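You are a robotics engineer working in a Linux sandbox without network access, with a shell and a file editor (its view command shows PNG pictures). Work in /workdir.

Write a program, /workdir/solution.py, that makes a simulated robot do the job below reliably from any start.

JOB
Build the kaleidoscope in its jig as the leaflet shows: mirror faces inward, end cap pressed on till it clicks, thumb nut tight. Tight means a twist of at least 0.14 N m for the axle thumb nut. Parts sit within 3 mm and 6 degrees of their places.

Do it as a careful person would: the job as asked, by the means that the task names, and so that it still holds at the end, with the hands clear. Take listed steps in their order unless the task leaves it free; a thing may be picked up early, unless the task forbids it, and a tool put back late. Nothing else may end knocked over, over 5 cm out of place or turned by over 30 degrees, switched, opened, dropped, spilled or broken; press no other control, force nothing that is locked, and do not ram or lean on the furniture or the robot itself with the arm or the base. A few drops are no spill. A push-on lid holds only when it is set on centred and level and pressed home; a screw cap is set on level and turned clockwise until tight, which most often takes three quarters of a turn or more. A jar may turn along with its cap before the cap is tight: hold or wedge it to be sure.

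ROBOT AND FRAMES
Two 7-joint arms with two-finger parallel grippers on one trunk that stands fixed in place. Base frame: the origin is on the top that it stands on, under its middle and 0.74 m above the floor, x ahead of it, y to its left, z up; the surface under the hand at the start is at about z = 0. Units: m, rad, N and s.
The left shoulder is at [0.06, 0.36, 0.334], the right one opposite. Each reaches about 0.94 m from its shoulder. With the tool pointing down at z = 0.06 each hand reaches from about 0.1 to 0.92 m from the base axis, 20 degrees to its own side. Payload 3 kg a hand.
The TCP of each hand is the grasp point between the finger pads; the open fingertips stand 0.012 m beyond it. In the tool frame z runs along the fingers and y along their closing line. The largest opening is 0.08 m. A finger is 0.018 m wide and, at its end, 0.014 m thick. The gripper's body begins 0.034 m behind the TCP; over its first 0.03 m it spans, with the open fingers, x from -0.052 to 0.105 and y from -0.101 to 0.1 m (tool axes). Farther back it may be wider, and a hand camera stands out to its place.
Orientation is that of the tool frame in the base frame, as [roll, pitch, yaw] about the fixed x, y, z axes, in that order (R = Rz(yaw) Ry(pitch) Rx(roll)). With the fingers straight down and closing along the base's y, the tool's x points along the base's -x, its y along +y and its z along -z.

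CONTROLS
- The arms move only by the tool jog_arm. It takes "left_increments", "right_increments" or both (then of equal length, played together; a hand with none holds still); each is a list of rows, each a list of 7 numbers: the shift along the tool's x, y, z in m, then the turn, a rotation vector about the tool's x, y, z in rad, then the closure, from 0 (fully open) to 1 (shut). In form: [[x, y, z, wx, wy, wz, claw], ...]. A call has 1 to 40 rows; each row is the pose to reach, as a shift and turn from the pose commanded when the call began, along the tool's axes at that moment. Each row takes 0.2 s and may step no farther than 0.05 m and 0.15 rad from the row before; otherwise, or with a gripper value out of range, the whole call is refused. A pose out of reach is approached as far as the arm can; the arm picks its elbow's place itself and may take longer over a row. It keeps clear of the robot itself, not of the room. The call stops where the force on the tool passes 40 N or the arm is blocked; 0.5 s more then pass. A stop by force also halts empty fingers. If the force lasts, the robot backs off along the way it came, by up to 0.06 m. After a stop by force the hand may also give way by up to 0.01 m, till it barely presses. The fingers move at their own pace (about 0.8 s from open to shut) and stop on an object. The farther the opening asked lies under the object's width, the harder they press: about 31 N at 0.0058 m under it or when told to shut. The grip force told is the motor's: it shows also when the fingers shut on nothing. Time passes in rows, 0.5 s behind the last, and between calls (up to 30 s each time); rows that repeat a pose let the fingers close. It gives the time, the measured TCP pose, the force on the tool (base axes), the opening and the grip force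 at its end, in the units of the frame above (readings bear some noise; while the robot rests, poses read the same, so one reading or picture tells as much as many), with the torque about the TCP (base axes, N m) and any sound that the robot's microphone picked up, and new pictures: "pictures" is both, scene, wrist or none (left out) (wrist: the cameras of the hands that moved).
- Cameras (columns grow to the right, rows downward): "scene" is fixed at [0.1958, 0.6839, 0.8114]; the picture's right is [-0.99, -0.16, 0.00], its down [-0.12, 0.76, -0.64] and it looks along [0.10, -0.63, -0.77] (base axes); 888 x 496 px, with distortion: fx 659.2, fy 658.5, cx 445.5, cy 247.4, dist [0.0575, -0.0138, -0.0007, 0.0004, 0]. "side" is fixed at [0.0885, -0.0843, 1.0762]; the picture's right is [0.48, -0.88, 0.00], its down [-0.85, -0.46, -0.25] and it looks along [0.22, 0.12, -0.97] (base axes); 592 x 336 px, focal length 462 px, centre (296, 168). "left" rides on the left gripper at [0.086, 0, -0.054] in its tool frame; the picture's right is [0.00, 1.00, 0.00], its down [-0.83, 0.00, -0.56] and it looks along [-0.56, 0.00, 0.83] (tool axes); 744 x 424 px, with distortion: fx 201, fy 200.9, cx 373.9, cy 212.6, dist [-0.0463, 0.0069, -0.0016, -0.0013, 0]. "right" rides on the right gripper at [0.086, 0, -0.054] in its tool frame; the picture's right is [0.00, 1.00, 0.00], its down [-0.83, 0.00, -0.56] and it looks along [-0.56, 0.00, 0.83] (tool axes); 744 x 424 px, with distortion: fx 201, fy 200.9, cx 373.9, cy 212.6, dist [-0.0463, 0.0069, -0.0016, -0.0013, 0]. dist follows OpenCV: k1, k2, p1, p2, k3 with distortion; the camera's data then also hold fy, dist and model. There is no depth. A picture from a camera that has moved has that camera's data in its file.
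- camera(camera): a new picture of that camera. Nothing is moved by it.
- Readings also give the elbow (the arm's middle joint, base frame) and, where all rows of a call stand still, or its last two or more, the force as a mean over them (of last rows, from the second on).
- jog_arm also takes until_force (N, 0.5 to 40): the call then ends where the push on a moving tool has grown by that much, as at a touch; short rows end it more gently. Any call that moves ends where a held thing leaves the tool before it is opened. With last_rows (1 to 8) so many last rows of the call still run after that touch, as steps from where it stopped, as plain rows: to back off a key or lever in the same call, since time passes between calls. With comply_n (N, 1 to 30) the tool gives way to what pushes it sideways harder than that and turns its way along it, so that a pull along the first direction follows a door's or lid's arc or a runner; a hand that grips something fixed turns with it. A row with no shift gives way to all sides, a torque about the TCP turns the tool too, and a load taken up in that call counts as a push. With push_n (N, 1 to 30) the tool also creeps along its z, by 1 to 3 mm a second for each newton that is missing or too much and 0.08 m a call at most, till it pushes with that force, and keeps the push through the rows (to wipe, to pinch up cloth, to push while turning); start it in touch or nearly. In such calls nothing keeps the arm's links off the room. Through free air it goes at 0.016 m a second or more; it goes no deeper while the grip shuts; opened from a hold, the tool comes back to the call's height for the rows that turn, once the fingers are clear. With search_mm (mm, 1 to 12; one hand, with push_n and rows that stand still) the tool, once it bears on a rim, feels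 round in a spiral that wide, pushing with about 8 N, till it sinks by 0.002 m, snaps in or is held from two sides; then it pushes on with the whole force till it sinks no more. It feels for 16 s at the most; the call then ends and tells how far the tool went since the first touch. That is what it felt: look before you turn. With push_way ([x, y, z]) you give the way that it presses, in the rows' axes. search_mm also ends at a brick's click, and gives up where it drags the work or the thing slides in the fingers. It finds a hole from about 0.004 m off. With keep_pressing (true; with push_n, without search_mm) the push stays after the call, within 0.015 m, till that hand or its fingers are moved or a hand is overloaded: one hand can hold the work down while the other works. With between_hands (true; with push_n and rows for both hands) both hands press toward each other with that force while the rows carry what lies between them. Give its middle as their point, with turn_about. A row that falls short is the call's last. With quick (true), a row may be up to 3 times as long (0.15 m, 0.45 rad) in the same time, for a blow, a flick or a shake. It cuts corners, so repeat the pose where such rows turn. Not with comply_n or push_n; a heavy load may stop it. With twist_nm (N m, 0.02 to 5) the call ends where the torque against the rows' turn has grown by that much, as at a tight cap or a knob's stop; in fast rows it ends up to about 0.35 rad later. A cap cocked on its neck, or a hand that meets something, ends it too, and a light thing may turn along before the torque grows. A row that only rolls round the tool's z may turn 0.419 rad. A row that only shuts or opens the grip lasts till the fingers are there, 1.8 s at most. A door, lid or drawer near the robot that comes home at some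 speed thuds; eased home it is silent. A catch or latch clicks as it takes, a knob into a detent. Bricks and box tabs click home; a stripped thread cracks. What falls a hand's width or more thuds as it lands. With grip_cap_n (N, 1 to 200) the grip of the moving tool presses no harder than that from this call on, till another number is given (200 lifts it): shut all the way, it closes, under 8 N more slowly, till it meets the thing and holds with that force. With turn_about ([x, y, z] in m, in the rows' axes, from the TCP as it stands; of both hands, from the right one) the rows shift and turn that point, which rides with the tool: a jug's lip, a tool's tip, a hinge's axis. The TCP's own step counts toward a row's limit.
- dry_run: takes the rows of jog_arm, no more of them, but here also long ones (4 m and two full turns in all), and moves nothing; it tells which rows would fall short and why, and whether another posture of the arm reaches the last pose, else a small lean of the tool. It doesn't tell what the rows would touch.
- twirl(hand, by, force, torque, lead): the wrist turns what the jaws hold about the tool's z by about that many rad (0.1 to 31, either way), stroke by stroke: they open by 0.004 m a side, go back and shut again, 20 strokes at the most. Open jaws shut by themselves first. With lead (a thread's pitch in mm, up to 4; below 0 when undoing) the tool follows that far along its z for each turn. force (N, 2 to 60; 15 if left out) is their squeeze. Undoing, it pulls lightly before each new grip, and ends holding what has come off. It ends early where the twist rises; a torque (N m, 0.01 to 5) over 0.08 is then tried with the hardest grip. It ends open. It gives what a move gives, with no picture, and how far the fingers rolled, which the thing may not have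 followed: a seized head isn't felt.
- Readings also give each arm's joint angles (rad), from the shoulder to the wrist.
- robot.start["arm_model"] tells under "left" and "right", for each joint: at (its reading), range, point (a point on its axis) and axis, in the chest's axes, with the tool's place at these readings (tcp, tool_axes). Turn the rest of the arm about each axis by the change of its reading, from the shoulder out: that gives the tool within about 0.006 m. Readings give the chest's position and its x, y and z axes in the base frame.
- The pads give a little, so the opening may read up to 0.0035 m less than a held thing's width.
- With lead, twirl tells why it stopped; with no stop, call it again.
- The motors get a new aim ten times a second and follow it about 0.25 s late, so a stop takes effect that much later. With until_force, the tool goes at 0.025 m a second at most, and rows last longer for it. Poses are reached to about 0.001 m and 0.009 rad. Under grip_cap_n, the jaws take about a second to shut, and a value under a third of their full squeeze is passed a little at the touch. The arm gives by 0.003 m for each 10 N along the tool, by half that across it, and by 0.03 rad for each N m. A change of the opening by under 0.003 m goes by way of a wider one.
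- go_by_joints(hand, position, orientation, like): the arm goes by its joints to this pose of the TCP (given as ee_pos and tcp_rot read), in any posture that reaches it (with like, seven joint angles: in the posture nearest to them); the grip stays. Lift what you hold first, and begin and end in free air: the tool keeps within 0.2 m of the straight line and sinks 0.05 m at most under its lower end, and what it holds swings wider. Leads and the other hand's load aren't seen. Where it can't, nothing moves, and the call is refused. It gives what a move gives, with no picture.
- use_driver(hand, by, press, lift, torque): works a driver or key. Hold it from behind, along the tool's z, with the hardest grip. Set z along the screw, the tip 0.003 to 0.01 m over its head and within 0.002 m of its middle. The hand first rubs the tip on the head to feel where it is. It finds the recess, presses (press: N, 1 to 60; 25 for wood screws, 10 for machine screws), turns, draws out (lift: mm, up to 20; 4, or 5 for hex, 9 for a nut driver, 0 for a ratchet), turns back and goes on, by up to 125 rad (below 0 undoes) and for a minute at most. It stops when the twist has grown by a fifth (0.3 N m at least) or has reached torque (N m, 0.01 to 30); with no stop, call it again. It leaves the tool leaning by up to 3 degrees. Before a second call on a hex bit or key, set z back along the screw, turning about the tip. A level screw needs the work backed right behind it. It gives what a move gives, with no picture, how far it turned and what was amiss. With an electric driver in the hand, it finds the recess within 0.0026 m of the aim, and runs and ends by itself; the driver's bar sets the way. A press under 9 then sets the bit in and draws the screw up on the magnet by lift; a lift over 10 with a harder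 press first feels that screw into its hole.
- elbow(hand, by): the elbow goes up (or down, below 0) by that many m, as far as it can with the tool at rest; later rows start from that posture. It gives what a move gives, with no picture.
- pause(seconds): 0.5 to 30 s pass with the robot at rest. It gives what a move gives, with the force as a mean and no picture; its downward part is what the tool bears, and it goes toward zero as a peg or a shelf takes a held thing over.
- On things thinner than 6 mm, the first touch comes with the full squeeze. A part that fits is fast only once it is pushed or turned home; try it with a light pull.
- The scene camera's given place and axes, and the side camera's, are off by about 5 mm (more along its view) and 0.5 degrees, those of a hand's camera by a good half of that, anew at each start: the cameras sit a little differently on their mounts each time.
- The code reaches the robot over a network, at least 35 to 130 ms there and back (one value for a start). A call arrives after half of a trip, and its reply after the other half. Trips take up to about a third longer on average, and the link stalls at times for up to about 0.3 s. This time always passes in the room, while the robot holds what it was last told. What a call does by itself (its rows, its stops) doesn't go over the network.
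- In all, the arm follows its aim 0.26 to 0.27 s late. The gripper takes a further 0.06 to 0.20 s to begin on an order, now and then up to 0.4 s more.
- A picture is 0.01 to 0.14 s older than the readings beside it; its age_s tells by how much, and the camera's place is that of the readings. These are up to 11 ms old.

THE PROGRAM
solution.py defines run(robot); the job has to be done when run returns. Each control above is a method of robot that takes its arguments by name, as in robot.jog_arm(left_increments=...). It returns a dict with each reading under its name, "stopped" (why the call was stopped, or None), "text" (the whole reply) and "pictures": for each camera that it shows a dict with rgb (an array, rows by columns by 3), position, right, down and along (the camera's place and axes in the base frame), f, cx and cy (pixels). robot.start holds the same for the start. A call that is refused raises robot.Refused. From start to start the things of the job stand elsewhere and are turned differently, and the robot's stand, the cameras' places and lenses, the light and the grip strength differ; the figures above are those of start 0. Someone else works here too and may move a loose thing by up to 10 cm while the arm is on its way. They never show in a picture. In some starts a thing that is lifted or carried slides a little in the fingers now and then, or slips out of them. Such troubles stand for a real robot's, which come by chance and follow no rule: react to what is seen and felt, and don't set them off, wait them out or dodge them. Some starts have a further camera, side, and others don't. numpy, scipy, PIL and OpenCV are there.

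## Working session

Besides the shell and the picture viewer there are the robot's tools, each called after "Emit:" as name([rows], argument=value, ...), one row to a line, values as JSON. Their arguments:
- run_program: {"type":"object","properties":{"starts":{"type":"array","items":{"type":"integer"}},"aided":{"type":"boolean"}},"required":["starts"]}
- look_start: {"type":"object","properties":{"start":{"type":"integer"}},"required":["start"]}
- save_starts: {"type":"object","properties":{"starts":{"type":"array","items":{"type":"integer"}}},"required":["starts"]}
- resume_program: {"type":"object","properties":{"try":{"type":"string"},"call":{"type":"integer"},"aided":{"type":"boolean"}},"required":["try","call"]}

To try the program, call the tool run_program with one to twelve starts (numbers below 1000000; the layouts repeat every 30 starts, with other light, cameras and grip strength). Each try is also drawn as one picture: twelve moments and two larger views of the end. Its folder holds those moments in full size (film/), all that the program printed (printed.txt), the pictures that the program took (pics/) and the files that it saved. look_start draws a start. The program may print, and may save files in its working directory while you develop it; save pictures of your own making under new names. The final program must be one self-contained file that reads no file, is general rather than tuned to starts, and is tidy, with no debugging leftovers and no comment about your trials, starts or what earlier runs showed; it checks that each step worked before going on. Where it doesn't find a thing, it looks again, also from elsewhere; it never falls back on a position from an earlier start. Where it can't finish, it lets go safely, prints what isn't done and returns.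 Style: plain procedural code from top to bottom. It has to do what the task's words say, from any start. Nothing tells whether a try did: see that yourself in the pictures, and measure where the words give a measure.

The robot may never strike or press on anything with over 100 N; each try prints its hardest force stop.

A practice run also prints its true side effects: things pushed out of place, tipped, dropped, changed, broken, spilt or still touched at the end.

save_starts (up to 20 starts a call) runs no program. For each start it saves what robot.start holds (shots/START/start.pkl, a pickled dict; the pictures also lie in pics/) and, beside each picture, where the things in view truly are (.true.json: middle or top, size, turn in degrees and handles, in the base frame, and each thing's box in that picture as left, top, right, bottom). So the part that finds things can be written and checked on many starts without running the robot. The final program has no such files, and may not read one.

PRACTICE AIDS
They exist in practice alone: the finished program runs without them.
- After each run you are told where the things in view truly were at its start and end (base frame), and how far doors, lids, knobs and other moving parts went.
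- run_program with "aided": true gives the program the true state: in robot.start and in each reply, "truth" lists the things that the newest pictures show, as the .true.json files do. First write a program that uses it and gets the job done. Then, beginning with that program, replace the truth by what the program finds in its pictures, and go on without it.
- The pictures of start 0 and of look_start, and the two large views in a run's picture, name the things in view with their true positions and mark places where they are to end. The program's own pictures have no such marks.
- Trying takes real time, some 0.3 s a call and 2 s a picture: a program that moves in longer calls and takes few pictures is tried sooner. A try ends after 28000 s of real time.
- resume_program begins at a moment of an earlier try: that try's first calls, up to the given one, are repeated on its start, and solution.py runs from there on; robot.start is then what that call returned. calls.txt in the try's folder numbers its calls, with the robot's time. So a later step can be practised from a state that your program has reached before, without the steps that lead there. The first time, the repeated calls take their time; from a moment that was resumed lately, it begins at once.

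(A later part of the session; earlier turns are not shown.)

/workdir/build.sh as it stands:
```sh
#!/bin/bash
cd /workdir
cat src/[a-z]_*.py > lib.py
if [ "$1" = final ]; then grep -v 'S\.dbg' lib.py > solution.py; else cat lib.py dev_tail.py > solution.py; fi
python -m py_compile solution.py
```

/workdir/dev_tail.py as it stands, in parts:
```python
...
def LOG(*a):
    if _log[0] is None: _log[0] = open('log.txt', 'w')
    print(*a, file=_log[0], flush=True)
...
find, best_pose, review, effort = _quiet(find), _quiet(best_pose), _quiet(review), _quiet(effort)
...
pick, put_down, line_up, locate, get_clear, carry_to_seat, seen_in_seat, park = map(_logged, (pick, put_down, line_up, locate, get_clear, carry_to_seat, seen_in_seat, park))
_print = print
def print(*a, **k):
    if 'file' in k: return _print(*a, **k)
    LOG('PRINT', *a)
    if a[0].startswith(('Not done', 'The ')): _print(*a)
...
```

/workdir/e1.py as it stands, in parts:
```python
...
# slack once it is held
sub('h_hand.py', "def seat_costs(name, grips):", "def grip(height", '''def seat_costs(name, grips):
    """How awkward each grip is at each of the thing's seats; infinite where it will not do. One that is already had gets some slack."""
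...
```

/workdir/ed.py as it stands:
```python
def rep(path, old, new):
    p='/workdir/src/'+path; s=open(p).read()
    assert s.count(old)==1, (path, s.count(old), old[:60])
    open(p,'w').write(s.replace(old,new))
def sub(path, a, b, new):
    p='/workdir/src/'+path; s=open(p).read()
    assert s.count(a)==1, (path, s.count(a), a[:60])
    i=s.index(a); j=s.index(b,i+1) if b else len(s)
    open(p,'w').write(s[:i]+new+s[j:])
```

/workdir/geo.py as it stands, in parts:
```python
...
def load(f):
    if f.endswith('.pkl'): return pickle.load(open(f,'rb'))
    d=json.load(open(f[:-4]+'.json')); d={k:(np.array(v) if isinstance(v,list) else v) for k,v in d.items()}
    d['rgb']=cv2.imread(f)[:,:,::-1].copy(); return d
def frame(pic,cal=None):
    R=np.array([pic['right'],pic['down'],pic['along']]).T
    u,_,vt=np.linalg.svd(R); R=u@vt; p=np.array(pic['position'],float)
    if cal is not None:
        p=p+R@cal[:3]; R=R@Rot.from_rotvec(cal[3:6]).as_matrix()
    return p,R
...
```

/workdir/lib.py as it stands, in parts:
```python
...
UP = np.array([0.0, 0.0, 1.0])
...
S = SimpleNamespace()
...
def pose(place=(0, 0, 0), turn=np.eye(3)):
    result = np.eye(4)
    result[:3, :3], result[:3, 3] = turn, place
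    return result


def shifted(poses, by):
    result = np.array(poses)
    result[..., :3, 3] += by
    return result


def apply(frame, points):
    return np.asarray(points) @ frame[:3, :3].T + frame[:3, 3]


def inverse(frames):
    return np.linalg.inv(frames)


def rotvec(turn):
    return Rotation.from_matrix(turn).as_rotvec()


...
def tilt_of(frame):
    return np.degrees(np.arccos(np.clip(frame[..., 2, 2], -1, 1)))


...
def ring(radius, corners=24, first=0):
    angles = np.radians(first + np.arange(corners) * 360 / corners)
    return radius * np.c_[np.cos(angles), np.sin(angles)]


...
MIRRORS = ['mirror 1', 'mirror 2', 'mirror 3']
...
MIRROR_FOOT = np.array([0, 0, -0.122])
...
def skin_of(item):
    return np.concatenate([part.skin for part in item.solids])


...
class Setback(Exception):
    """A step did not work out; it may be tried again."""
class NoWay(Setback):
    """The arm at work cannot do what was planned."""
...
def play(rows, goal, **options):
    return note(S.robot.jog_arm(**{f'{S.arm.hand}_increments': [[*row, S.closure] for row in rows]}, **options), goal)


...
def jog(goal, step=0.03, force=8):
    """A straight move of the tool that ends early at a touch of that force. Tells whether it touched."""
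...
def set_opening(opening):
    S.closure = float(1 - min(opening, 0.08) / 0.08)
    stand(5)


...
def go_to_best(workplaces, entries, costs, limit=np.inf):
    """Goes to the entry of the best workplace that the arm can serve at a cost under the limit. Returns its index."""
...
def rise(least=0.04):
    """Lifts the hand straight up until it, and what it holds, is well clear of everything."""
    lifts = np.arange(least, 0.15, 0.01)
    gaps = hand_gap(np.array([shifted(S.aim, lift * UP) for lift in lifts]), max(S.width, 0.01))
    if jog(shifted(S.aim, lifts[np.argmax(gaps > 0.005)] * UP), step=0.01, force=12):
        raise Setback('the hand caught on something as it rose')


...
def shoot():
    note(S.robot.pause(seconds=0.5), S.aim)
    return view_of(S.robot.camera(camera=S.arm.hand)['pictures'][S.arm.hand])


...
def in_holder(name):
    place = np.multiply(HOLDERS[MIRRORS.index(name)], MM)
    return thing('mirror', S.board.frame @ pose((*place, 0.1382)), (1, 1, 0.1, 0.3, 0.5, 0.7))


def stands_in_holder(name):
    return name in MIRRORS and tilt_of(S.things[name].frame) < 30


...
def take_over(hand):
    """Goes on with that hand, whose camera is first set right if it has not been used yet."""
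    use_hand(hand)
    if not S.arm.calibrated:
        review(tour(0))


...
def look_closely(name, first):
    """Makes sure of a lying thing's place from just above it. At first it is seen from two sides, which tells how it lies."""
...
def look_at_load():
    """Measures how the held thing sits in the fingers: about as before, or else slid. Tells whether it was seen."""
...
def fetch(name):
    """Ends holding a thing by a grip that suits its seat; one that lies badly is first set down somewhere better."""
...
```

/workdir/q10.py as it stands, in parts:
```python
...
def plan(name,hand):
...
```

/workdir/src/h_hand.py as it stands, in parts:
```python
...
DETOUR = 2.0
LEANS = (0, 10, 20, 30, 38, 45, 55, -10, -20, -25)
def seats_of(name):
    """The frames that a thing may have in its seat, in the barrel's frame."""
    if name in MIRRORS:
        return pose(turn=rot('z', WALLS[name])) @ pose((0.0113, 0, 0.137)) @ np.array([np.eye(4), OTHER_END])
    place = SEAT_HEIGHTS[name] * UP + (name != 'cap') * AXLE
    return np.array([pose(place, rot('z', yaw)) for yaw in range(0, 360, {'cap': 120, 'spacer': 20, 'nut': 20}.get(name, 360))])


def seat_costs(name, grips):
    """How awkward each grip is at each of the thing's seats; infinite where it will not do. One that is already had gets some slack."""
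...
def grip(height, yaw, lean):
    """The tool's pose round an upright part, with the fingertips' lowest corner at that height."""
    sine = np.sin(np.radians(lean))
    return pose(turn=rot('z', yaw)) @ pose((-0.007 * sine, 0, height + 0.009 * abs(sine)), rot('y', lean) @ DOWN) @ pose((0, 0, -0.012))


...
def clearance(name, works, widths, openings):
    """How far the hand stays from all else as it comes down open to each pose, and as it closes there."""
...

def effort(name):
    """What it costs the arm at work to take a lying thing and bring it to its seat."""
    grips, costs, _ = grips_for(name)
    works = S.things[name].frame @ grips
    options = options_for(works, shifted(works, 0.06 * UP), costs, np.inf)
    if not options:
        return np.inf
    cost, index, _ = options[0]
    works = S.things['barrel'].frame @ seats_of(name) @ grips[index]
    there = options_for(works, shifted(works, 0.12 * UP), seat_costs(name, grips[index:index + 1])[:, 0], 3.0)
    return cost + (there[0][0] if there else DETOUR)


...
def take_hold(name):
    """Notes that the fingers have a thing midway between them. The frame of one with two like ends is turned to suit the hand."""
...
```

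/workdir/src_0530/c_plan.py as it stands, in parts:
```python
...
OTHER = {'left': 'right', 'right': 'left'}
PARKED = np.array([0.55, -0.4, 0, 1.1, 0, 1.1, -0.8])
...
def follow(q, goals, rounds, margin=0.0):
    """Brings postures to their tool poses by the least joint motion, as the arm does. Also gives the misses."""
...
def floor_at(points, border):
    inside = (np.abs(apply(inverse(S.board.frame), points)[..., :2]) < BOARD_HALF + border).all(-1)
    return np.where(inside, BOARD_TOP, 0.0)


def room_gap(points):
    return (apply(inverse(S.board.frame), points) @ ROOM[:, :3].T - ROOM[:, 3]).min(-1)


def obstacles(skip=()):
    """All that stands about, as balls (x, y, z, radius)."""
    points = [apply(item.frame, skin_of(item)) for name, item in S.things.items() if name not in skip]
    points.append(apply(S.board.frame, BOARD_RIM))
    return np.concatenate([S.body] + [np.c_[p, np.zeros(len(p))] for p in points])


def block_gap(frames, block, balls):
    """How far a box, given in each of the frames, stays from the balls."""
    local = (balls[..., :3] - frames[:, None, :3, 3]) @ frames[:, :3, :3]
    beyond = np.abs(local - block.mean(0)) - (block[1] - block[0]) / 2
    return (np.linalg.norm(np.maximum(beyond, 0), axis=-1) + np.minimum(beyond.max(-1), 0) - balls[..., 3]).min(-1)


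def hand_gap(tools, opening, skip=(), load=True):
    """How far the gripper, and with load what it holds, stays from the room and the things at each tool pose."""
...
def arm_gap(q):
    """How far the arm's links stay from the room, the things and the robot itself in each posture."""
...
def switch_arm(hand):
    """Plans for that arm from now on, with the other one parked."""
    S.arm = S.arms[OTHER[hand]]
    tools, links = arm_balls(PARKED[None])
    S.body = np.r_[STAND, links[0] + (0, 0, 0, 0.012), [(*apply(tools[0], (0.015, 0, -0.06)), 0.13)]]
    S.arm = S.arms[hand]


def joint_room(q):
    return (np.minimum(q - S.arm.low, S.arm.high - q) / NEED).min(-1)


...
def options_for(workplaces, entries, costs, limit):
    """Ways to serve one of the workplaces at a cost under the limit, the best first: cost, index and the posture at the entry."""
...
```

```bash
cd /workdir && cat src/i_job.py dev_tail.py x_inject.py fake.py q14.py
```

```text
# ---------------------------------------------------------------- the steps of the job

def carry_to_seat(name, lift):
    """Takes the held thing to a place so far above its seat. Returns the seat's frame."""
    seats = S.things['barrel'].frame @ seats_of(name)
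    works = seats @ inverse(S.grip)
    return seats[go_to_best(works, shifted(works, lift * UP), seat_costs(name, inverse(S.grip)[None])[:, 0])]


def line_up(seat, lift, tip=(0, 0, 0)):
    """Looks at the held thing and sets it so far over the seat; tip is the point of it that must be the most exact."""
    if not look_at_load():
        raise Setback('the held part is not seen where it should be')
    if not grip_suits(S.held_name):
        raise Setback('the part has turned in the fingers')
    wanted = shifted(seat, lift * UP)
    goal = wanted @ inverse(S.grip)
    if np.linalg.norm(rotvec(goal[:3, :3].T @ S.tool[:3, :3])) > 0.05 or np.linalg.norm((goal - S.tool)[:2, 3]) > 0.003:
        settle(shifted(goal, max((S.held.frame - wanted)[2, 3], 0) * UP))
    if jog(goal, step=0.005, force=3):
        # It has met the work too soon, so it hangs lower in the fingers than it seemed to.
        S.grip = inverse(S.tool) @ shifted(S.held.frame, max((wanted - S.held.frame)[2, 3] - 0.005, -0.01) * UP)
        raise Setback('the part touched something on the way to its seat')
    for share in (0, 0.7, 0.7):
        miss = (apply(wanted, tip) - apply(S.held.frame, tip)) * (1, 1, 0)
        if np.linalg.norm(miss) < 0.0004:
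            break
        goal = shifted(goal, share * miss)
        settle(goal)


def seen_in_seat(name):
    """Whether a picture shows a thing that was just let go in its seat."""
    item, frame = S.things[name], S.things[name].frame
    share, count = fit([shoot()], [item], [(2, 2, 0.3, 0, 0, 3) if name in MIRRORS else (0.5, 0.5, 1.5, 0, 0, 0)])
    off, item.frame = np.linalg.norm((item.frame - frame)[:3, 3]), frame
    return share > 0.4 and count > 8 and off < 0.003


def leave_seated(name, seat, opening):
    """Lets a part go in its seat and checks that it has stayed there."""
    let_go(seat, opening)
    S.seated.append(name)
    rise(0.045)
    if not seen_in_seat(name) and name in PARTS:
        S.seated.remove(name)
        item = S.things['unseen'] = S.things.pop(name)
        found = locate(name, LOOKOUTS[:4])
        del S.things['unseen']
        if found:
            raise Setback(f'the {name} has not stayed in its seat')
        S.things[name] = item
        S.seated.append(name)


def insert_mirror(name):
    """Slides a mirror down its groove, its dark back against the wall. A miss is felt and tells which way to shift."""
    fetch(name)
    seat = carry_to_seat(name, 0.125)
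    outward = 0.0
    for sideways in (0, 0, 0, 0.0012, -0.0012, 0):
        line_up(seat @ pose((outward, sideways, 0)), 0.111, MIRROR_FOOT)
        lower(0.226, force=2.5, step=0.002)
        bottom = apply(S.held.frame, MIRROR_FOOT)[2]
        if bottom > 0.115:
            outward = np.clip(outward + (-0.0009 if bottom > 0.1205 else 0.0009), -0.0018, 0.0018)
        elif look_at_load() and apply(inverse(seat) @ S.held.frame, MIRROR_FOOT)[0] > -0.0022:
            break
        jog(shifted(S.aim, (0.134 - bottom) * UP), step=0.005)
    else:
        raise Setback('the mirror does not find its groove')
    lower(seat[2, 3] - 0.003, force=5, step=0.004)
    # Where the hand itself has come down on the work, the mirror slides the rest of the way.
    if S.held.frame[2, 3] > seat[2, 3] + (0.09 if hand_gap(S.tool[None], S.width, load=False)[0] < 0.004 else 0.02):
        raise Setback('the mirror sticks in its groove')
    jog(shifted(S.aim, 0.0015 * UP))
    leave_seated(name, seat, 0.042)


def press_cap(name):
    """Sets the cap over the mirrors' ends and presses it down till it clicks."""
    fetch(name)
    seat = carry_to_seat(name, 0.09)
    line_up(seat, 0.04)
    line_up(seat, 0.02)
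    lower(seat[2, 3] - 0.002, force=3, step=0.002)
    if S.held.frame[2, 3] > seat[2, 3] + 0.009:
        feel_down(3)
    for force in (14, 20, 26):
        lower(seat[2, 3] - 0.008, force=force, step=0.002)
        if S.reply.get('heard') or S.held.frame[2, 3] > seat[2, 3] + 0.009:
            break
    if S.held.frame[2, 3] > seat[2, 3] + 0.002:
        raise Setback('the cap does not go home')
    leave_seated(name, seat, 0.036)


def slide_on_axle(name):
    """Takes a part down the axle till it rests on what is below it. Returns its seat."""
    fetch(name)
    seat = carry_to_seat(name, AXLE_TIP + 0.025 - SEAT_HEIGHTS[name])
    for _ in range(4):
        line_up(seat, AXLE_TIP + 0.007 - seat[2, 3])
        lower(seat[2, 3] - 0.004, force=2.5)
        early = S.held.frame[2, 3] - AXLE_TIP
        if early > 0.001:
            # It has met the axle's tip too soon, so it hangs lower in the fingers than it seemed to.
            S.grip = inverse(S.tool) @ shifted(S.held.frame, -early * UP)
        elif S.held.frame[2, 3] > seat[2, 3] + 0.003:
            feel_down(2 if name == 'nut' else 4)
            lower(seat[2, 3] - 0.004, force=2.5)
        if S.held.frame[2, 3] < min(seat[2, 3] + 0.008, AXLE_TIP - 0.003) and np.linalg.norm((S.held.frame - seat)[:2, 3]) < 0.0035:
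            return seat
        jog(shifted(S.aim, (AXLE_TIP + 0.012 - S.held.frame[2, 3]) * UP), step=0.005)
    raise Setback(f'the {name} does not go down the axle')


def stack(name):
    leave_seated(name, slide_on_axle(name), PARTS[name].width + 0.012)


def clear_round_barrel(_):
    """Moves parts out into the open that no hand could take once the wheels stand out over them."""
    wheels = {f'{name} to come': thing(name, S.things['barrel'].frame @ seats_of(name)[0]) for name in ('red wheel', 'green wheel')}
    for name in ('spacer', 'green wheel', 'nut'):
        if S.held:
            put_down()
        if name not in S.things and not locate(name):
            raise Setback(f'the {name} is not to be found')
        things = S.things
        if np.linalg.norm((things[name].frame[:3, 3] - apply(things['barrel'].frame, AXLE))[:2]) < 0.14:
            S.things = {**things, **wheels}
            cost = best_hand(name)[1]
            S.things = things
            if cost > 3:
                pick(name)
                put_down()


def twist_held():
    """Grips the nut hard and turns it on by small steps. Returns the highest twist that it bore, in N m."""
    set_opening(0)
    twists = [0.0]
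    while len(twists) < (8 if max(twists) > 0.06 else 4) and max(twists) < 0.22:
        jog(S.aim @ pose(turn=rot('z', 1.5)), force=15)
        twist = reading('moment')[2]
        stand(2)
        twists.append((twist + reading('moment')[2]) / 2)
    set_opening(0.038)
    return max(twists)


def centre_on_nut():
    yaw = np.degrees(np.arctan2(-S.tool[0, 1], S.tool[1, 1]))
    goal = pose(apply(S.things['barrel'].frame, AXLE + (NUT_HOME + 0.016) * UP), rot('z', yaw) @ DOWN)
    if np.linalg.norm((goal - S.tool)[:3, 3]) > 0.004 and jog(goal, step=0.004, force=5):
        raise Setback('the fingers touched something beside the nut')
    settle(goal)


def screw_nut(name):
    """Sets the nut on the axle and spins it down till it is tight."""
    if name not in S.seated:
        let_go(slide_on_axle(name), 0.038)
        S.seated.append(name)
    else:
        set_opening(0.038)
        works = np.array([S.things[name].frame @ grip(0, yaw, 0) for yaw in range(0, 360, 30)])
        go_to_best(works, shifted(works, 0.05 * UP), np.zeros(len(works)))
    for _ in range(6):
        centre_on_nut()
        reply = note(S.robot.twirl(hand=S.arm.hand, by=16, force=15, torque=0.2, lead=0.8))
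        S.closure = float(1 - S.width / 0.08)
        if S.width < 0.028:
            S.seated.remove(name)
            del S.things[name]
            raise Setback('the nut is not on the axle')
        centre_on_nut()
        if twist_held() > (0.15 if reply['stopped'] else 0.19):
            break
    else:
        raise Setback('the nut does not come tight')
    S.things[name].frame = S.things['barrel'].frame @ pose(AXLE + NUT_HOME * UP)
    rise(0.045)
    if not seen_in_seat(name):
        print('The nut is tight, but it is not seen all the way down.')


STEPS = [('survey', survey), *[(name, insert_mirror) for name in MIRRORS], ('cap', press_cap), ('room for the wheels', clear_round_barrel),
         ('red wheel', stack), ('spacer', stack), ('green wheel', stack), ('nut', screw_nut)]
STEP_TIME = 600


def get_clear():
    """Lifts the hand out from among the things."""
    stand(3)
    if S.closure == 1 and not S.held:
        set_opening(0.04)
    if hand_gap(S.tool[None], S.width)[0] < 0.012:
        rise(0.02)


def succeeds(name, action, *arguments):
    """Does something that may go wrong. Tells whether it worked."""
    try:
        action(*arguments)
        return True
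    except (Setback, S.robot.Refused) as setback:
        print(f'{name}: {setback}')
        S.failures[name, S.arm.hand] += 1.5 if isinstance(setback, NoWay) else 0.2
        return False


def attempt(name, step):
    """Tries a step until it has worked or has taken too long; now and then the part is set down and taken anew. Tells whether it has worked."""
    deadline = S.reply['t'] + STEP_TIME
    for tries in range(1, 21):
        if succeeds(name, step, name) or (name in S.seated and name != 'nut'):
            return True
        succeeds(name, get_clear) or succeeds(name, get_clear)
        if S.reply['t'] > deadline:
            break
        if S.held and tries % 2 == 0 and not succeeds(name, put_down):
            succeeds(name, get_clear)
    return False


def begin(robot):
    vars(S).clear()
    vars(S).update(robot=robot, arms={hand: read_arm(robot.start, hand) for hand in OTHER}, board=thing('board', pose((0.38, -0.15, 0))),
                   things={}, seated=[], failures=Counter(), held=None, held_name=None, closure=0.0)
    switch_arm('left')
    note(robot.start)


def run(robot):
    begin(robot)
    left = [name for name, _ in STEPS]
    for name, step in STEPS:
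        if not attempt(name, step):
            break
        left.remove(name)
    for _ in range(3):
        if S.held and not succeeds('setting down', put_down):
            succeeds('setting down', get_clear)
    succeeds('parking', get_clear)
    succeeds('parking', park)
    print('Not done: ' + ', '.join(left) if left else 'The kaleidoscope is built.')


# ================================================================ development hooks
import json, os, pickle, time
np.set_printoptions(precision=2, suppress=True, linewidth=220)
_log = [None]; _n = [0, 0, 0]; _t0 = time.time()
def LOG(*a):
    if _log[0] is None: _log[0] = open('log.txt', 'w')
    print(*a, file=_log[0], flush=True)
def vec(f): return np.r_[f[:3, 3] * 1000, np.degrees(rotvec(f[:3, :3]))]
def state():
    st = {k: v for k, v in vars(S).items() if k not in ('robot', 'dbg', 'dbg2')}
    st['reply'] = {k: v for k, v in S.reply.items() if k not in ('pictures', 'text', 'arm_model')}
    return st
class Proxy:
    def __init__(self, robot): self.r = robot; self.start = robot.start; self.Refused = robot.Refused
    def __getattr__(self, name):
        def call(**k):
            h = S.arm.hand
            try: r = getattr(self.r, name)(**k)
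            except self.Refused as e:
                LOG('  - REFUSED', name, h, np.array(k.get('position', 0)) * 1000, np.array(k.get('like', 0)), 'from', S.q, str(e)[:100]); raise
            _n[0] += 1
            if name == 'camera':
                _n[1] += 1; pic = dict(r['pictures'][k['camera']]); pic['state'] = state(); pic['truth'] = r.get('truth')
                pic['rgb'] = cv2.imencode('.png', pic['rgb'])[1]
                pickle.dump(pic, open('p%03d.pkl' % _n[1], 'wb')); LOG('  %d PIC %d' % (_n[0], _n[1]), 'drift', _n[2])
                for t in r.get('truth') or []:
                    w = S.held.kind.split()[0] if S.held else '-'
                    if w in t['name'] and t['centre'][2] > .085: LOG('      truth', t['name'], t['centre'], t['yaw'], t['tilt'], t['foot_top_z'])
            elif name == 'pause' and k['seconds'] == 0.5: _n[2] = (np.array(r[h + '_ee_pos']) - S.tool[:3, 3]) * 1000
            else:
                opt = {a: b for a, b in k.items() if 'incr' not in a and a not in ('position', 'orientation', 'like', 'hand', 'push_way')}
                extra = {a: b for a, b in r.items() if b and not a.startswith(('left_', 'right_', 'chest', 'right joints', 'left joints', 'stopped in')) and a not in ('text', 'truth', 'pictures', 't', 'stopped')}
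                LOG('  %d %s%s t%.0f/%.0f' % (_n[0], name[:3], h[0].upper(), r['t'], time.time() - _t0), (np.array(r[h + '_ee_pos']) * 1000).round(1), np.array(r[h + '_joint angles']), 'w%.1f' % (r[h + '_grip_width'] * 1000),
                    'F', r[h + '_ft_force'], r[h + '_moment'][2], opt or '', extra or '', ('STOP ' + r['stopped'].replace('the force on the tool changed by as much as was asked', 'touch')[:130].split(';')[0]) if r['stopped'] else '')
            return r
        return call
_fit = fit
def fit(views, items, spreads, *a):
    before = items[0].frame; r = _fit(views, items, spreads, *a)
    if not S.__dict__.get('quiet'): LOG('    fit', items[0].kind, '%.2f %d' % r, 'moved', vec(inverse(before) @ items[0].frame), 'at', vec(items[0].frame)[:3], 'mount %s' % vec(S.arm.mount) if a else '')
    return r
def _quiet(f):
    def g(*a, **k):
        q = S.__dict__.get('quiet'); S.quiet = True
        try: r = f(*a, **k)
        finally: S.quiet = q
        if f.__name__ == 'find': LOG('    find', a[0], r, '%.2f %d' % S.dbg2, (vec(S.things[a[0]].frame)[:3], round(float(tilt_of(S.things[a[0]].frame)))) if r else '')
        if f.__name__ == 'best_pose' and not q: LOG('    best_pose %.2f tilt %.0f' % (r[0], tilt_of(r[1].frame)))
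        if f.__name__ == 'effort': LOG('    effort', a[0], S.arm.hand, '%.2f' % r)
        return r
    return g
find, best_pose, review, effort = _quiet(find), _quiet(best_pose), _quiet(review), _quiet(effort)
def _logged(f):
    def g(*a, **k):
        LOG('>', f.__name__, *[x if isinstance(x, str) else round(x, 3) for x in a if isinstance(x, (str, float))]); return f(*a, **k)
    return g
pick, put_down, line_up, locate, get_clear, carry_to_seat, seen_in_seat, park = map(_logged, (pick, put_down, line_up, locate, get_clear, carry_to_seat, seen_in_seat, park))
_print = print
def print(*a, **k):
    if 'file' in k: return _print(*a, **k)
    LOG('PRINT', *a)
    if a[0].startswith(('Not done', 'The ')): _print(*a)
_attempt = attempt
def attempt(name, step):
    LOG('=== STEP', name, 'after call', _n[0]); pickle.dump((state(), _n[0]), open('state_%s.pkl' % name.replace(' ', '_'), 'wb'))
    return _attempt(name, step)
_run = run
def run(robot):
    global STEPS, begin
    cfg = json.load(open('/workdir/dev.json'))
    if cfg.get('exp'): exec(open('/workdir/' + cfg['exp']).read(), globals())
    names = [n for n, _ in STEPS]
    if cfg.get('state'):
        st, _n[0] = pickle.load(open('/workdir/runs/%s/state_%s.pkl' % (cfg['state'], cfg['step'].replace(' ', '_')), 'rb'))
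        for it in [*st['things'].values(), st['board']]: it.solids = SHAPES[it.kind]
        STEPS = STEPS[names.index(cfg['step']):]
        def begin(robot): vars(S).update(st); S.robot = robot
    STEPS = [s for s in STEPS if s[0] not in cfg.get('skip', [])]
    if cfg.get('until'): STEPS = STEPS[:[n for n, _ in STEPS].index(cfg['until']) + 1]
    _run(Proxy(robot))
    LOG('END real', round(time.time() - _t0), 'cpu', round(time.process_time()))
_cfg = json.load(open('/workdir/dev.json'))
rng = np.random.default_rng(int(abs(robot.start['right_ee_pos'][0]) * 1e6) + _cfg.get('seed', 0)) if 'robot' in globals() else np.random.default_rng(os.getpid())
_doom = [None]; _dropped = Counter()
_take_hold, _jog, _by_joints = take_hold, jog, by_joints
def take_hold(name):
    _take_hold(name); _doom[0] = None
    if any(k in name for k in _cfg['drop']) and not _dropped[name]:
        _doom[0] = rng.uniform(*_cfg.get('range', (0.02, 0.35)))
def _fall(direction, speed):
    _doom[0] = None; _dropped[S.held_name] += 1
    LOG('DROP', S.held_name, 'at', vec(S.tool)[:3])
    held, name = S.held, S.held_name; S.held = None; S.closure = 1 - (S.width + 0.012) / 0.08
    play([[*(direction * speed * i), 0, 0, 0] for i in (1, 2, 3)], None); stand(2)
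    S.closure = 1.0; S.held = held; stand(5)
    LOG('NOT DROPPED'); raise Setback('caught again')
def jog(goal, step=0.03, force=8):
    if S.held and _doom[0] is not None:
        length = np.linalg.norm((goal - S.tool)[:3, 3])
        if length > _doom[0]:
            _jog(between(S.aim, goal, _doom[0] / length), step, force); _fall(unit((inverse(S.tool) @ goal)[:3, 3]), 0.005)
        _doom[0] -= length
    return _jog(goal, step, force)
def by_joints(goal, like):
    if S.held and _doom[0] is not None:
        length = np.linalg.norm((goal - S.tool)[:3, 3])
        if length > _doom[0] + 0.03:
            q = S.q + (like - S.q) * _doom[0] / length
            _by_joints(chain(q[None])[0][0], q); _fall(unit((inverse(S.tool) @ goal)[:3, 3]), min(0.015, (length - _doom[0]) / 3))
        _doom[0] = max(_doom[0] - length, 0.001)
    return _by_joints(goal, like)
_attempt2 = attempt
def attempt(name, step):
    ok = _attempt2(name, step); LOG('RESULT', name, ok, 't', S.reply['t'])
    if not ok:
        _print('FAILED', name)
        if S.held: succeeds(name, put_down); succeeds(name, get_clear)
    return True
STEP_TIME = _cfg.get('time', 300)
STEPS = [(a, stack if a == 'nut' else b) for a, b in STEPS]
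"""Kinematic stand-in for the robot, with vision stubbed by the truth: tests the planning alone."""
import pickle,time,sys
import lib, lay
from lib import *
np.set_printoptions(precision=2, suppress=True, linewidth=220)
class Refused(Exception): pass
class Fake:
    Refused=Refused
    def __init__(s,n):
        s.start=pickle.load(open('shots/%d/start.pkl'%n,'rb')); s.r={k:v for k,v in s.start.items() if k.startswith(('left_','right_'))}; s.n=0; s.t=0; s.start['t']=0; s.mingap=9; s.ref=0
    def out(s,h,q,stopped=None):
        T=chain(q[None])[0][0]; s.n+=1
        s.r.update({h+'_ee_pos':T[:3,3],h+'_tcp_rot':Rotation.from_matrix(T[:3,:3]).as_euler('xyz'),h+'_joint angles':q})
        return dict(s.r,stopped=stopped,t=s.t)
    def go_by_joints(s,hand,position,orientation,like):
        q=follow(np.array(like)[None],pose(position,Rotation.from_euler('xyz',orientation).as_matrix()),8)[0]
        g=min(arm_gap(q)[0],min(block_gap(chain(q)[0],b,S.body[:12])[0] for b in hand_blocks(.03))-.012)
        if g<.003: s.ref+=1; raise Refused('no way')
        s.t+=1+np.abs(q[0]-S.q).max()*1.5
        return s.out(hand,q[0])
    def jog_arm(s,**k):
        h=S.arm.hand; rows=np.array(k[h+'_increments']); q=S.q[None]; s.t+=1+.2*len(rows)
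        for r in rows:
            if np.abs(r[:6]).max(): q=follow(q,S.aim@pose(r[:3],spin(r[3:6])),4)[0]
        w=.08*(1-rows[-1,6]); s.r[h+'_grip_width']=max(w,.014 if w==0 else 0)
        return s.out(h,q[0])
    def pause(s,seconds): return s.out(S.arm.hand,S.q)
def install(n):
    B,parts=lay.layout(n)
    def find_board(v): S.board.frame=pose(B); return True
    def find(name,views):
        if name in last: 
            it=last.pop(name); t=unrest(name,it.frame[:3,:3])
            if name in MIRRORS: f=pose(turn=rot('z',heading_of(it.frame))@rot('y',90*np.sign(-it.frame[2,0])))
            else: f=pose(turn=rot('z',yaw_of(it.frame))) if t<37 else pose(turn=rot('z',heading_of(it.frame))@rot('y',90))
            S.things[name]=thing(it.kind,laid(thing(it.kind,f),(*middle_of(it)[:2],BOARD_TOP)))
        else: S.things[name]=thing(name,parts.get(name,pose(B+(.08,-.15,.012))))
        return True
    last={}; lg=lib.let_go
    def let_go(f,o): last[S.held_name]=S.held; lg(f,o)
    def mark(name):
        f=getattr(lib,name)
        def g(*a): trail.append(name[:3]+':'+S.arm.hand[0]) if name!='park' or 1 else 0; return f(*a)
        setattr(lib,name,g)
    for m in ('take_hold','put_down','park'): mark(m)
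    vars(lib).update(find_board=find_board,find=find,let_go=let_go,shoot=lambda:None,fit=lambda *a:(1,100),balance_colours=lambda v:0,review=lambda *a:0,look_closely=lambda *a:0,look_at_load=lambda:True,
        seen_in_seat=lambda n:True,STEPS=[(a,b if a!='nut' else stack) for a,b in STEPS])
trail=[]
if __name__=='__main__':
    n=int(sys.argv[1]); install(n); r=Fake(n); t=time.time(); msgs=[]
    lib.print=lambda m:msgs.append(m[:60])
    at=lib.attempt
    def attempt(name,step): trail.append('|'+name[:3]); return at(name,step)
    lib.attempt=attempt
    lib.run(r); print(n,'calls',r.n,'t%.0f'%r.t,'cpu%.0f'%(time.time()-t),'ref',r.ref,' '.join(trail).replace('tak:','').replace('par:','P').replace('put:','DOWN'),msgs,flush=True)
import pickle,time,sys
from lay import *
np.set_printoptions(precision=2, suppress=True, linewidth=220)
st=pickle.load(open('shots/0/start.pkl','rb'))
S.arms={h:read_arm(st,h) for h in ('left','right')}; S.seated=[]; S.failures=Counter(); S.held_name=None
s,name=int(sys.argv[1]),sys.argv[2]
B,parts=setup(s); it=S.things[name]; print(B,middle_of(it),it.frame[:3,2])
for k in list(PARTS):
    if k!=name: S.things.pop(k,None)
skin=apply(it.frame,skin_of(it)); top=skin[:,2].max(); low=skin[:,2].min(); w=PARTS[name].width
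for label,h,opening,offs in (('grip',low+.002,w+.012,(0,)),('sweep',low+.002,w+.054,(.021,-.021)),('sweep80',low+.002,.08,(.034-w/2,w/2-.034)),('top shut',top,0.0,(0,)),('top open',top,.08,(.047,-.047))):
  opening=min(opening,.08)
  for hand in ('right','left'):
    switch_arm(hand); S.q=HOME; S.width=.04; res=[]
    for lean in (-25,0,20,38,45,55,65):
        c=[(yaw,o) for yaw in range(0,360,15) for o in offs]
        works=np.array([pose((*middle_of(it)[:2],h))@grip(0,yaw,lean)@pose((0,o,0)) for yaw,o in c])
        gaps=np.min([hand_gap(shifted(works,z*UP),opening,(name,)) for z in (0,.02,.04,.06)],0)
        good=np.flatnonzero(gaps>.003); ok={}
        for k in range(0,len(good),10):
            ch=good[k:k+10]
            for cost,i,q in postures(works[ch],shifted(works[ch],.06*UP)): ok.setdefault(c[ch[i]],cost)
        if ok: res.append('L%d:%d/%d %.1f y%d'%(lean,len(ok),len(good),min(ok.values()),min(ok,key=ok.get)[0]))
    print(label,hand,res,flush=True)
```

```bash
cd /workdir && echo '{}' > dev.json && ./build.sh && cat lay.py st.py && (time python q14.py 3 spacer) 2>&1 | tail -16 && (python q14.py 15 nut) | tail -12; ls shots | head -50; ls runs | tail -5
```

```text
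import json,glob,pickle
from lib import *
def layout(s):
    th={}
    for f in glob.glob(f'/workdir/shots/{s%30}/pics/*.true.json')+glob.glob(f'/workdir/shots/{s%30+30}/pics/*.true.json'):
        for t in json.load(open(f))['things']: th[(t['name'],tuple(np.round(t['centre'],2)))]=t
    m=sorted([t['centre'] for t in th.values() if 'mirror' in t['name']],key=lambda c:c[1]); B=np.array([m[0][0]+.021,m[0][1]-.13,0])
    out={}
    for kind,word,h in (('cap','cap',.012),('red wheel','red',.007),('spacer','spacer',.005),('green wheel','green',.007),('nut','nut',.007)):
        l=[t for t in th.values() if word in t['name']]
        if not l: continue
        t=l[0]; c=np.array(t['centre']); R=rot('z',t['yaw']+90)
        if kind=='cap': c=c+R@[.0083,0,0]
        if 5<t['tilt']<45:
            d=np.abs(c-B)[:2]-BOARD_HALF; k=d.argmax(); o=np.zeros(3); o[k]=np.sign((c-B)[k]); R=spin(np.cross(UP,o)*np.radians(t['tilt']))
        if t['tilt']>45: R=R@rot('y',90)
        out[kind]=pose(c,R)@pose((0,0,-h))
    return B,out
def setup(s):
    B,parts=layout(s)
    S.board=thing('board',pose(B)); S.things={'barrel':thing('barrel',pose(B)),'jig':thing('jig',pose(B))}; S.held=None
    for k,f in parts.items(): S.things[k]=thing(k,f)
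    return B,parts
import pickle, numpy as np, cv2, importlib, sys
from lib import *
import lib
np.set_printoptions(precision=2, suppress=True, linewidth=220)
_start=[]
def use(st):
    vars(S).clear(); vars(S).update(st)
    if 'arms' not in st:
        start=pickle.load(open('/workdir/shots/0/start.pkl','rb')) if not _start else _start[0]
        _start[:]=[start]
        S.arms={h:read_arm(start,h) for h in OTHER}; switch_arm('right'); S.arm.mount=st['mount']; S.arm.balance=st['balance']
        S.failures=Counter(); S.held_name=S.held and S.held.kind
    for it in [*S.things.values(), S.board] + ([S.held] if S.held else []): it.solids = SHAPES[it.kind]
def load_pic(run, n):
    p = pickle.load(open('runs/%s/p%03d.pkl' % (run, n), 'rb')); use(p['state']); p['rgb'] = cv2.imdecode(p['rgb'], 1)
    return view_of(p), p
def load_step(run, step):
    use(pickle.load(open('runs/%s/state_%s.pkl' % (run, step.replace(' ', '_')), 'rb'))[0])
def vec(f): return np.r_[f[:3, 3] * 1000, np.degrees(rotvec(f[:3, :3]))]
def overlay(view, items, scale=3, box=None):
    im = cv2.resize(np.clip(view.image, 0, 255).astype(np.uint8)[..., ::-1].copy(), None, fx=scale, fy=scale, interpolation=cv2.INTER_CUBIC)
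    allp = []
    for it in items:
        p = edges_of(it, view)[0]
        if len(p):
            px = project(view, apply(it.frame, p)); allp.append(px)
            for x, y in px: cv2.circle(im, (int((x + .5) * scale), int((y + .5) * scale)), 1, (255, 0, 255), -1)
    if box is None and allp:
        a = np.concatenate(allp); lo = np.maximum(a.min(0) - 25, 0); hi = a.max(0) + 25; box = (*lo, *hi)
    if box is not None:
        x0, y0, x1, y1 = [int(b * scale) for b in box]; im = im[y0:y1, x0:x1]
    return im
def montage(ims, path='v/a.png', h=420, width=1400):
    ims = [cv2.resize(i, (max(1, int(i.shape[1] * h / i.shape[0])), h), interpolation=cv2.INTER_AREA) for i in ims]
    rows, row = [], []
    for i in ims:
        i = i[:, :width]
        if sum(r.shape[1] for r in row) + i.shape[1] > width: rows.append(row); row = []
        row.append(i)
    rows.append(row)
    out = [np.pad(np.hstack(r), ((0, 0), (0, width - sum(i.shape[1] for i in r)), (0, 0))) for r in rows]
    cv2.imwrite(path, np.vstack(out))
def crop(view,point,half=.025,size=200):
    c=project(view,np.array([point]))[0]; r=half/np.linalg.norm(eye_of(view)-point)*view.focus[0]*1.1; s=size/2/r
    return cv2.warpAffine(np.clip(view.image,0,255).astype(np.uint8)[...,::-1].copy(),np.array([[s,0,size/2-s*c[0]],[0,s,size/2-s*c[1]]]),(size,size),flags=cv2.INTER_CUBIC)
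def pics(key,cond,dist=(0,.16)):
    I=pickle.load(open('idx.pkl','rb')); out=[]
    for f,(T,h,pos) in I.items():
        for t in T or []:
            if key in t['name'] and cond(t,h) and dist[0]<np.linalg.norm(np.subtract(t['centre'],pos))<dist[1]: out.append((f[5:-9],int(f[-7:-4]),t))
    return out
[ 0.37 -0.13  0.  ] [ 0.19 -0.33  0.01] [0. 0. 1.]
grip right []
grip left []
sweep right []
sweep left []
sweep80 right []
sweep80 left []
top shut right []
top shut left ['L-25:2/2 0.3 y195']
top open right ['L45:1/1 1.0 y0']
top open left ['L-25:3/3 0.2 y195', 'L45:1/1 0.7 y0']

real	0m8.:00s
user	0m7.850s
sys	0m1.076s
[ 0.32 -0.13  0.  ] [ 0.14 -0.43  0.01] [1. 0. 0.]
grip right []
grip left []
sweep right []
sweep left []
sweep80 right []
sweep80 left []
top shut right []
top shut left []
top open right ['L45:2/2 1.2 y345', 'L55:7/7 0.9 y300']
top open left []
0
1
10
11
12
13
14
15
16
17
18
19
2
20
21
22
23
24
25
26
27
28
29
3
30
31
32
33
34
35
36
37
38
39
4
5
6
7
8
9
043_start4
043_start5
043_start6
043_start7
043_start8
```

```bash
cd /workdir && ls shots/15/pics shots/3/pics shots/33/pics && python - <<'E'
import cv2,numpy as np,json,glob
ims=[]
for s in (3,15):
    for f in sorted(glob.glob(f'shots/{s}/pics/*scene.png')):
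        ims.append(cv2.imread(f))
        for t in json.load(open(f.replace('.png','.true.json')))['things']:
            if any(k in t['name'] for k in ('nut','spacer')): print(s,t)
cv2.imwrite('v/a.png',np.vstack(ims))
E
ls runs | grep -E "start(3|33|15|45)$"
```

```text
shots/15/pics:
000_left.json
000_left.png
000_left.true.json
000_right.json
000_right.png
000_right.true.json
000_scene.json
000_scene.png
000_scene.true.json
000_side.json
000_side.png
000_side.true.json

shots/3/pics:
000_left.json
000_left.png
000_left.true.json
000_right.json
000_right.png
000_right.true.json
000_scene.json
000_scene.png
000_scene.true.json
000_side.json
000_side.png
000_side.true.json

shots/33/pics:
000_left.json
000_left.png
000_left.true.json
000_right.json
000_right.png
000_right.true.json
000_scene.json
000_scene.png
000_scene.true.json
000_side.json
000_side.png
000_side.true.json
3 {'name': 'black spacer', 'centre': [0.191, -0.334, 0.005], 'size': [0.014, 0.014, 0.01], 'yaw': 74.0, 'tilt': 0, 'foot_top_z': [0.0, 0.01], 'box': [465, 214, 474, 223]}
3 {'name': 'axle thumb nut', 'centre': [0.484, -0.252, 0.019], 'size': [0.025, 0.025, 0.014], 'yaw': 160.0, 'tilt': 0, 'foot_top_z': [0.012, 0.026], 'box': [293, 260, 310, 275]}
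15 {'name': 'black spacer', 'centre': [0.175, -0.071, 0.017], 'size': [0.014, 0.014, 0.01], 'yaw': -168.0, 'tilt': 0, 'foot_top_z': [0.012, 0.022], 'box': [461, 263, 469, 274]}
15 {'name': 'axle thumb nut', 'centre': [0.141, -0.435, 0.012], 'size': [0.025, 0.025, 0.014], 'yaw': -90.0, 'tilt': 90, 'foot_top_z': [-0.003, 0.027], 'box': [383, 151, 393, 163]}
029_start15
029_start3
032_start3
033_start3
034_start15
034_start3
035_start15
037_start15
037_start3
038_start3
039_start3
040_start33
040_start45
041_start3
042_start3
```

View /workdir/v/a.png

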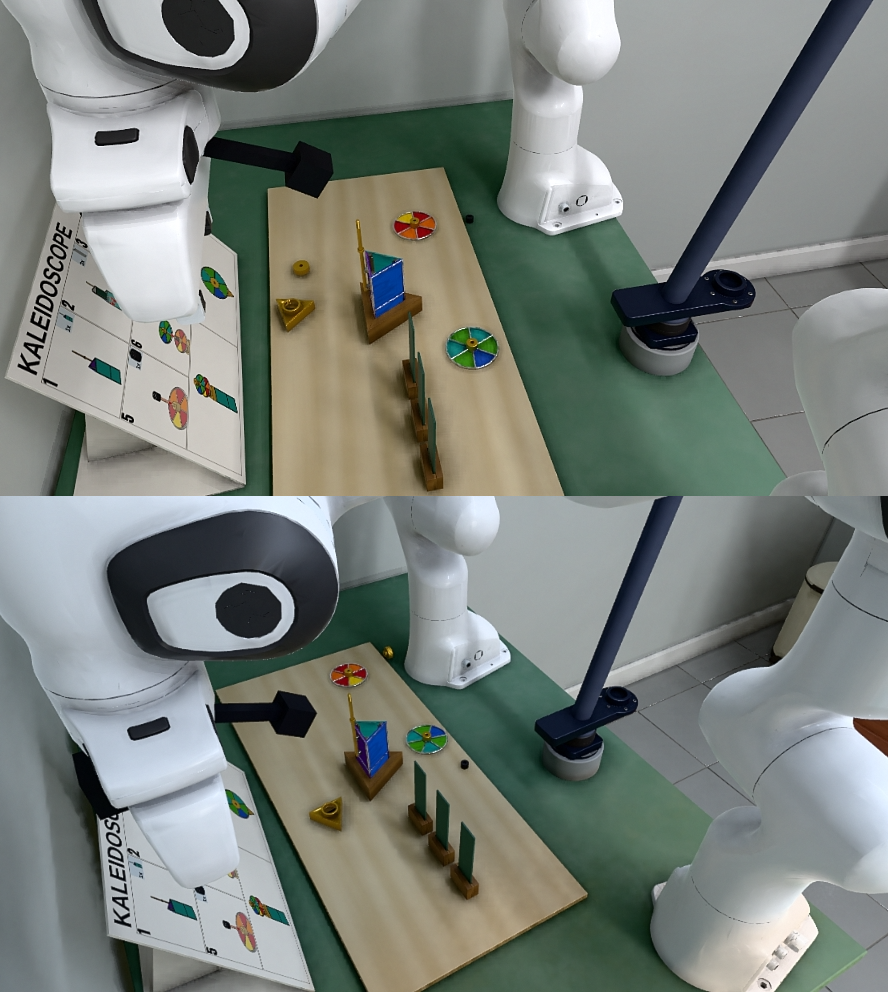

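```bash
cd /workdir && cp -r src src_0600 && cat ed.py && python - <<'E'
from ed import *
rep('c_plan.py','''def block_gap(frames, block, balls):''','''def depth_of(points, skip=None):
    """How deep the points reach into the board or into the things, at the most."""
    depths = [(part.planes[:, 3] - apply(inverse(item.frame), points) @ part.planes[:, :3].T).min(1)
              for name, item in S.things.items() if name != skip for part in item.solids]
    return np.max(depths + [floor_at(points, 0) - points[:, 2]])


def block_gap(frames, block, balls):''')
sub('h_hand.py','def effort(name):','def take_hold(name):','''def touches_for(name):
    """The same for the poses in which a fingertip rests on top of a lying thing: both tips shut, or one of the open hand."""
    item = S.things[name]
    skin = apply(item.frame, skin_of(item))
    spots = [skin[skin[:, 2] > skin[:, 2].max() - 0.002].mean(0)]
    if name in MIRRORS:
        spots = apply(item.frame, np.outer((0.15, 0.5, 0.85), MIRROR_FOOT)) + 0.002 * UP
    choices = list(product((0, 0.047, -0.047), spots, LEANS, range(0, 360, 15)))
    works = np.array([pose(spot) @ grip(0, yaw, lean) @ pose((0, offset, 0)) for offset, spot, lean, yaw in choices])
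    openings = np.array([0.08 * (offset != 0) for offset, *_ in choices])
    gaps = clearance(name, works, openings, openings)
    costs = DETOUR + 5 * openings + (180 - tilt_of(works)) / 100 + 100 * np.maximum(0.0075 - gaps, 0)
    return inverse(item.frame) @ works, np.where(gaps > 0.003, costs, np.inf), openings


def effort(name, plan):
    """What it costs the arm at work to come at a lying thing by that plan and bring it to its seat."""
    grips, costs, _ = plan(name)
    works = S.things[name].frame @ grips
    options = options_for(works, shifted(works, 0.06 * UP), costs, np.inf)
    if not options:
        return np.inf
    cost, index, _ = options[0]
    works = S.things['barrel'].frame @ seats_of(name) @ grips[index]
    there = options_for(works, shifted(works, 0.12 * UP), seat_costs(name, grips[index:index + 1])[:, 0], 3.0)
    return cost + (there[0][0] if there else DETOUR)


def best_hand(name, plan):
    """The hand that deals with a lying thing most easily, and what that costs."""
    hand, q = S.arm.hand, S.q
    costs = {hand: effort(name, plan) + S.failures[name, hand]}
    if costs[hand] > 1.5:
        other = OTHER[hand]
        switch_arm(other)
        S.q = PARKED
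        costs[other] = effort(name, plan) + S.failures[name, other] + 0.5
        switch_arm(hand)
        S.q = q
    return min(costs.items(), key=lambda pair: pair[1])


def reach_for(name, plan, hover):
    """Brings the hand down to just over the best pose of a plan, looking at the thing on the way. Returns the opening."""
    item = S.things[name]
    grips, costs, openings = plan(name)
    set_opening(openings[np.argmin(costs)])
    planned, works = item.frame, item.frame @ grips
    index = go_to_best(works, shifted(works, 0.06 * UP), costs)
    if abs(openings[index] - S.width) > 0.002:
        set_opening(openings[index])
    for first, height in ((True, 0.028), (False, hover)):
        look_closely(name, first)
        if np.linalg.norm(rotvec(planned[:3, :3].T @ item.frame[:3, :3])) > 0.2:
            raise Setback(f'the {name} is turned otherwise than it seemed')
        if jog(shifted(item.frame @ grips[index], height * UP), step=0.005, force=4):
            raise Setback(f'the fingers touched something on the way to the {name}')
    return openings[index]


def way_out(name):
    """The level shift that takes a lying thing, and the hand on it, farthest from all else without meeting anything."""
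    skin = apply(S.things[name].frame, skin_of(S.things[name]))
    balls = obstacles((name,))
    balls = balls[(balls[:, 2] > skin[:, 2].min() + 0.003) & (balls[:, 2] < 0.2)]
    depth, gap, choices = depth_of(skin, name), hand_gap(S.tool[None], S.width, (name,))[0], []
    for way in ring(1, 24):
        for shift in np.outer(np.arange(0.01, 0.075, 0.01), (*way, 0)):
            goal = shifted(S.tool, shift)
            q, miss = follow(S.q[None], goal, 6)
            if (depth_of(skin + shift, name) > depth + 0.001 or hand_gap(goal[None], S.width, (name,))[0] < min(gap - 0.001, 0.003)
                    or miss[0] > 0.001 or joint_room(q)[0] < 0.05 or arm_gap(q)[0] < 0.005):
                break
            rooms = np.linalg.norm((skin[::5] + shift)[:, None, :2] - balls[:, :2], axis=-1) - balls[:, 3]
            room = np.minimum(rooms[:, balls[:, 3] == 0].min(1), 0.06) + np.minimum(rooms[:, balls[:, 3] > 0].min(1), 0.15)
            choices.append((room.mean() + min(room_gap(skin + shift).min(), 0.1), shift))
    if not choices:
        raise NoWay(f'the {name} cannot be drawn out')
    return max(choices, key=lambda choice: choice[0])[1]


def draw_out(name):
    """Presses a fingertip on a thing that no grip can get at, and draws it toward the open."""
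    hand, cost = best_hand(name, touches_for)
    if np.isinf(cost):
        del S.things[name]
        raise Setback(f'the {name} is out of reach')
    take_over(hand)
    reach_for(name, touches_for, 0.004)
    shift = way_out(name)
    if not jog(shifted(S.aim, -0.01 * UP), step=0.002, force=2):
        raise Setback(f'the fingertip has missed the {name}')
    rows = np.linspace(0, np.r_[shift @ S.aim[:3, :3], 0, 0, 0], int(np.linalg.norm(shift) / 0.008) + 2)
    play(rows.tolist(), None, push_n=4, push_way=(-S.tool[2, :3]).tolist(), until_force=12)
    S.dbg = LOG('DRAW', shift * 1000)
    rise(0.05)
    del S.things[name]
    review([shoot()], name)


def pick(name):
    """Takes a thing up with the best hand and the best grip that it allows."""
    if name not in S.things and not locate(name):
        if name in MIRRORS:
            S.things[name] = in_holder(name)
        raise Setback(f'the {name} is not to be found')
    hand, cost = best_hand(name, grips_for)
    if np.isinf(cost):
        draw_out(name)
        raise Setback(f'the {name} had to be drawn out first')
    take_over(hand)
    thin = name in MIRRORS and not stands_in_holder(name)
    opening = reach_for(name, grips_for, 0.003 * thin)
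    if thin:
        jog(shifted(S.aim, -0.006 * UP), step=0.001, force=2)
    set_opening(0)
    if not 0.008 < S.width < opening - 0.006:
        set_opening(opening)
        raise Setback(f'the fingers did not close on the {name}')
    take_hold(name)
    if jog(shifted(S.aim, 0.06 * UP), step=0.005, force=10):
        raise Setback(f'the {name} caught on something')
    if thin:
        look_at_load()


''')
rep('i_job.py','cost = best_hand(name)[1]','cost = best_hand(name, grips_for)[1]')
E
grep -n "def take_hold" src/h_hand.py; sed -i "s/LOG('    effort', a\[0\], S.arm.hand/LOG('    effort', a[0], a[1].__name__, S.arm.hand/; s/^pick, put_down, line_up, locate, get_clear, carry_to_seat, seen_in_seat, park = map(_logged, (pick, /draw_out, pick, put_down, line_up, locate, get_clear, carry_to_seat, seen_in_seat, park = map(_logged, (draw_out, pick, /" dev_tail.py; ./build.sh; cat lq.sh; grep -h "STEP\|PRINT" runs/040_start33/log.txt | uniq -c | head -20;  grep -h "STEP\|PRINT" runs/040_start45/log.txt | uniq -c | head -20
```

```text
def rep(path, old, new):
    p='/workdir/src/'+path; s=open(p).read()
    assert s.count(old)==1, (path, s.count(old), old[:60])
    open(p,'w').write(s.replace(old,new))
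def sub(path, a, b, new):
    p='/workdir/src/'+path; s=open(p).read()
    assert s.count(a)==1, (path, s.count(a), a[:60])
    i=s.index(a); j=s.index(b,i+1) if b else len(s)
    open(p,'w').write(s[:i]+new+s[j:])
236:def take_hold(name):
#!/bin/bash
# log of one step without plain moves: lq.sh RUN STEP [first] [last] [width]
awk -v s="=== STEP $2" 'index($0,"=== STEP")==1{on=(index($0,s)==1)} on' runs/$1/log.txt | grep -v "go_[LR]\|truth kal" | sed -e 's/  */ /g; s/\] \[[^]]*\] w/] w/; s/ F \[[^]]*\] [-0-9.]*//; s/ t[0-9]*\/[0-9]*//; s/ drift.*//; s/.head pan, tilt.: \[[^]]*\]//; s/ {} //; s/stopped in row [0-9]* ([a-z]* hand)//' -e "s/{'until_force': \([0-9.]*\)}/u\1/" | cut -c1-${5:-130} | sed -n "${3:-1},${4:-60}p"
      1 === STEP survey after call 0
      1 === STEP mirror 1 after call 20
      1 === STEP mirror 2 after call 50
      1 === STEP mirror 3 after call 105
      1 === STEP cap after call 133
      1 === STEP room for the wheels after call 186
      1 === STEP red wheel after call 186
      1 === STEP spacer after call 211
      3 PRINT spacer: the arm fell short in a straight move
      1 PRINT spacer: the spacer does not lie as it did
      5 PRINT spacer: the arm cannot get there
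      1 PRINT Not done: spacer, green wheel, nut
      1 === STEP survey after call 0
      1 === STEP mirror 1 after call 19
      1 === STEP mirror 2 after call 56
      1 === STEP mirror 3 after call 101
      1 === STEP cap after call 147
      2 PRINT cap: the part has slipped out of the fingers
      1 === STEP room for the wheels after call 241
      1 === STEP red wheel after call 241
      1 PRINT red wheel: the part has slipped out of the fingers
      1 PRINT red wheel: the arm fell short in a straight move
      1 === STEP spacer after call 324
      1 === STEP green wheel after call 352
      1 PRINT green wheel: the green wheel does not lie as it did
      1 === STEP nut after call 387
      3 PRINT nut: the arm fell short in a straight move
      6 PRINT nut: the arm cannot get there
      1 PRINT Not done: nut
```

```bash
cd /workdir && cat > x_fetch.py <<'E'
def _fetch_step(_):
    near = [n for n in ('spacer', 'nut') if n not in S.things or S.things[n].frame[2, 3] < 0.011 or tilt_of(S.things[n].frame) > 30]
    S.near = getattr(S, 'near', None) or near[0]
    fetch(S.near); LOG('FETCHED'); _print('fetched', S.near, S.reply['t'])
STEPS = [STEPS[0], ('fetch', _fetch_step)]
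STEP_TIME = 400
E
echo '{"exp":"x_fetch.py"}' > dev.json
```

```text
(no output)
```

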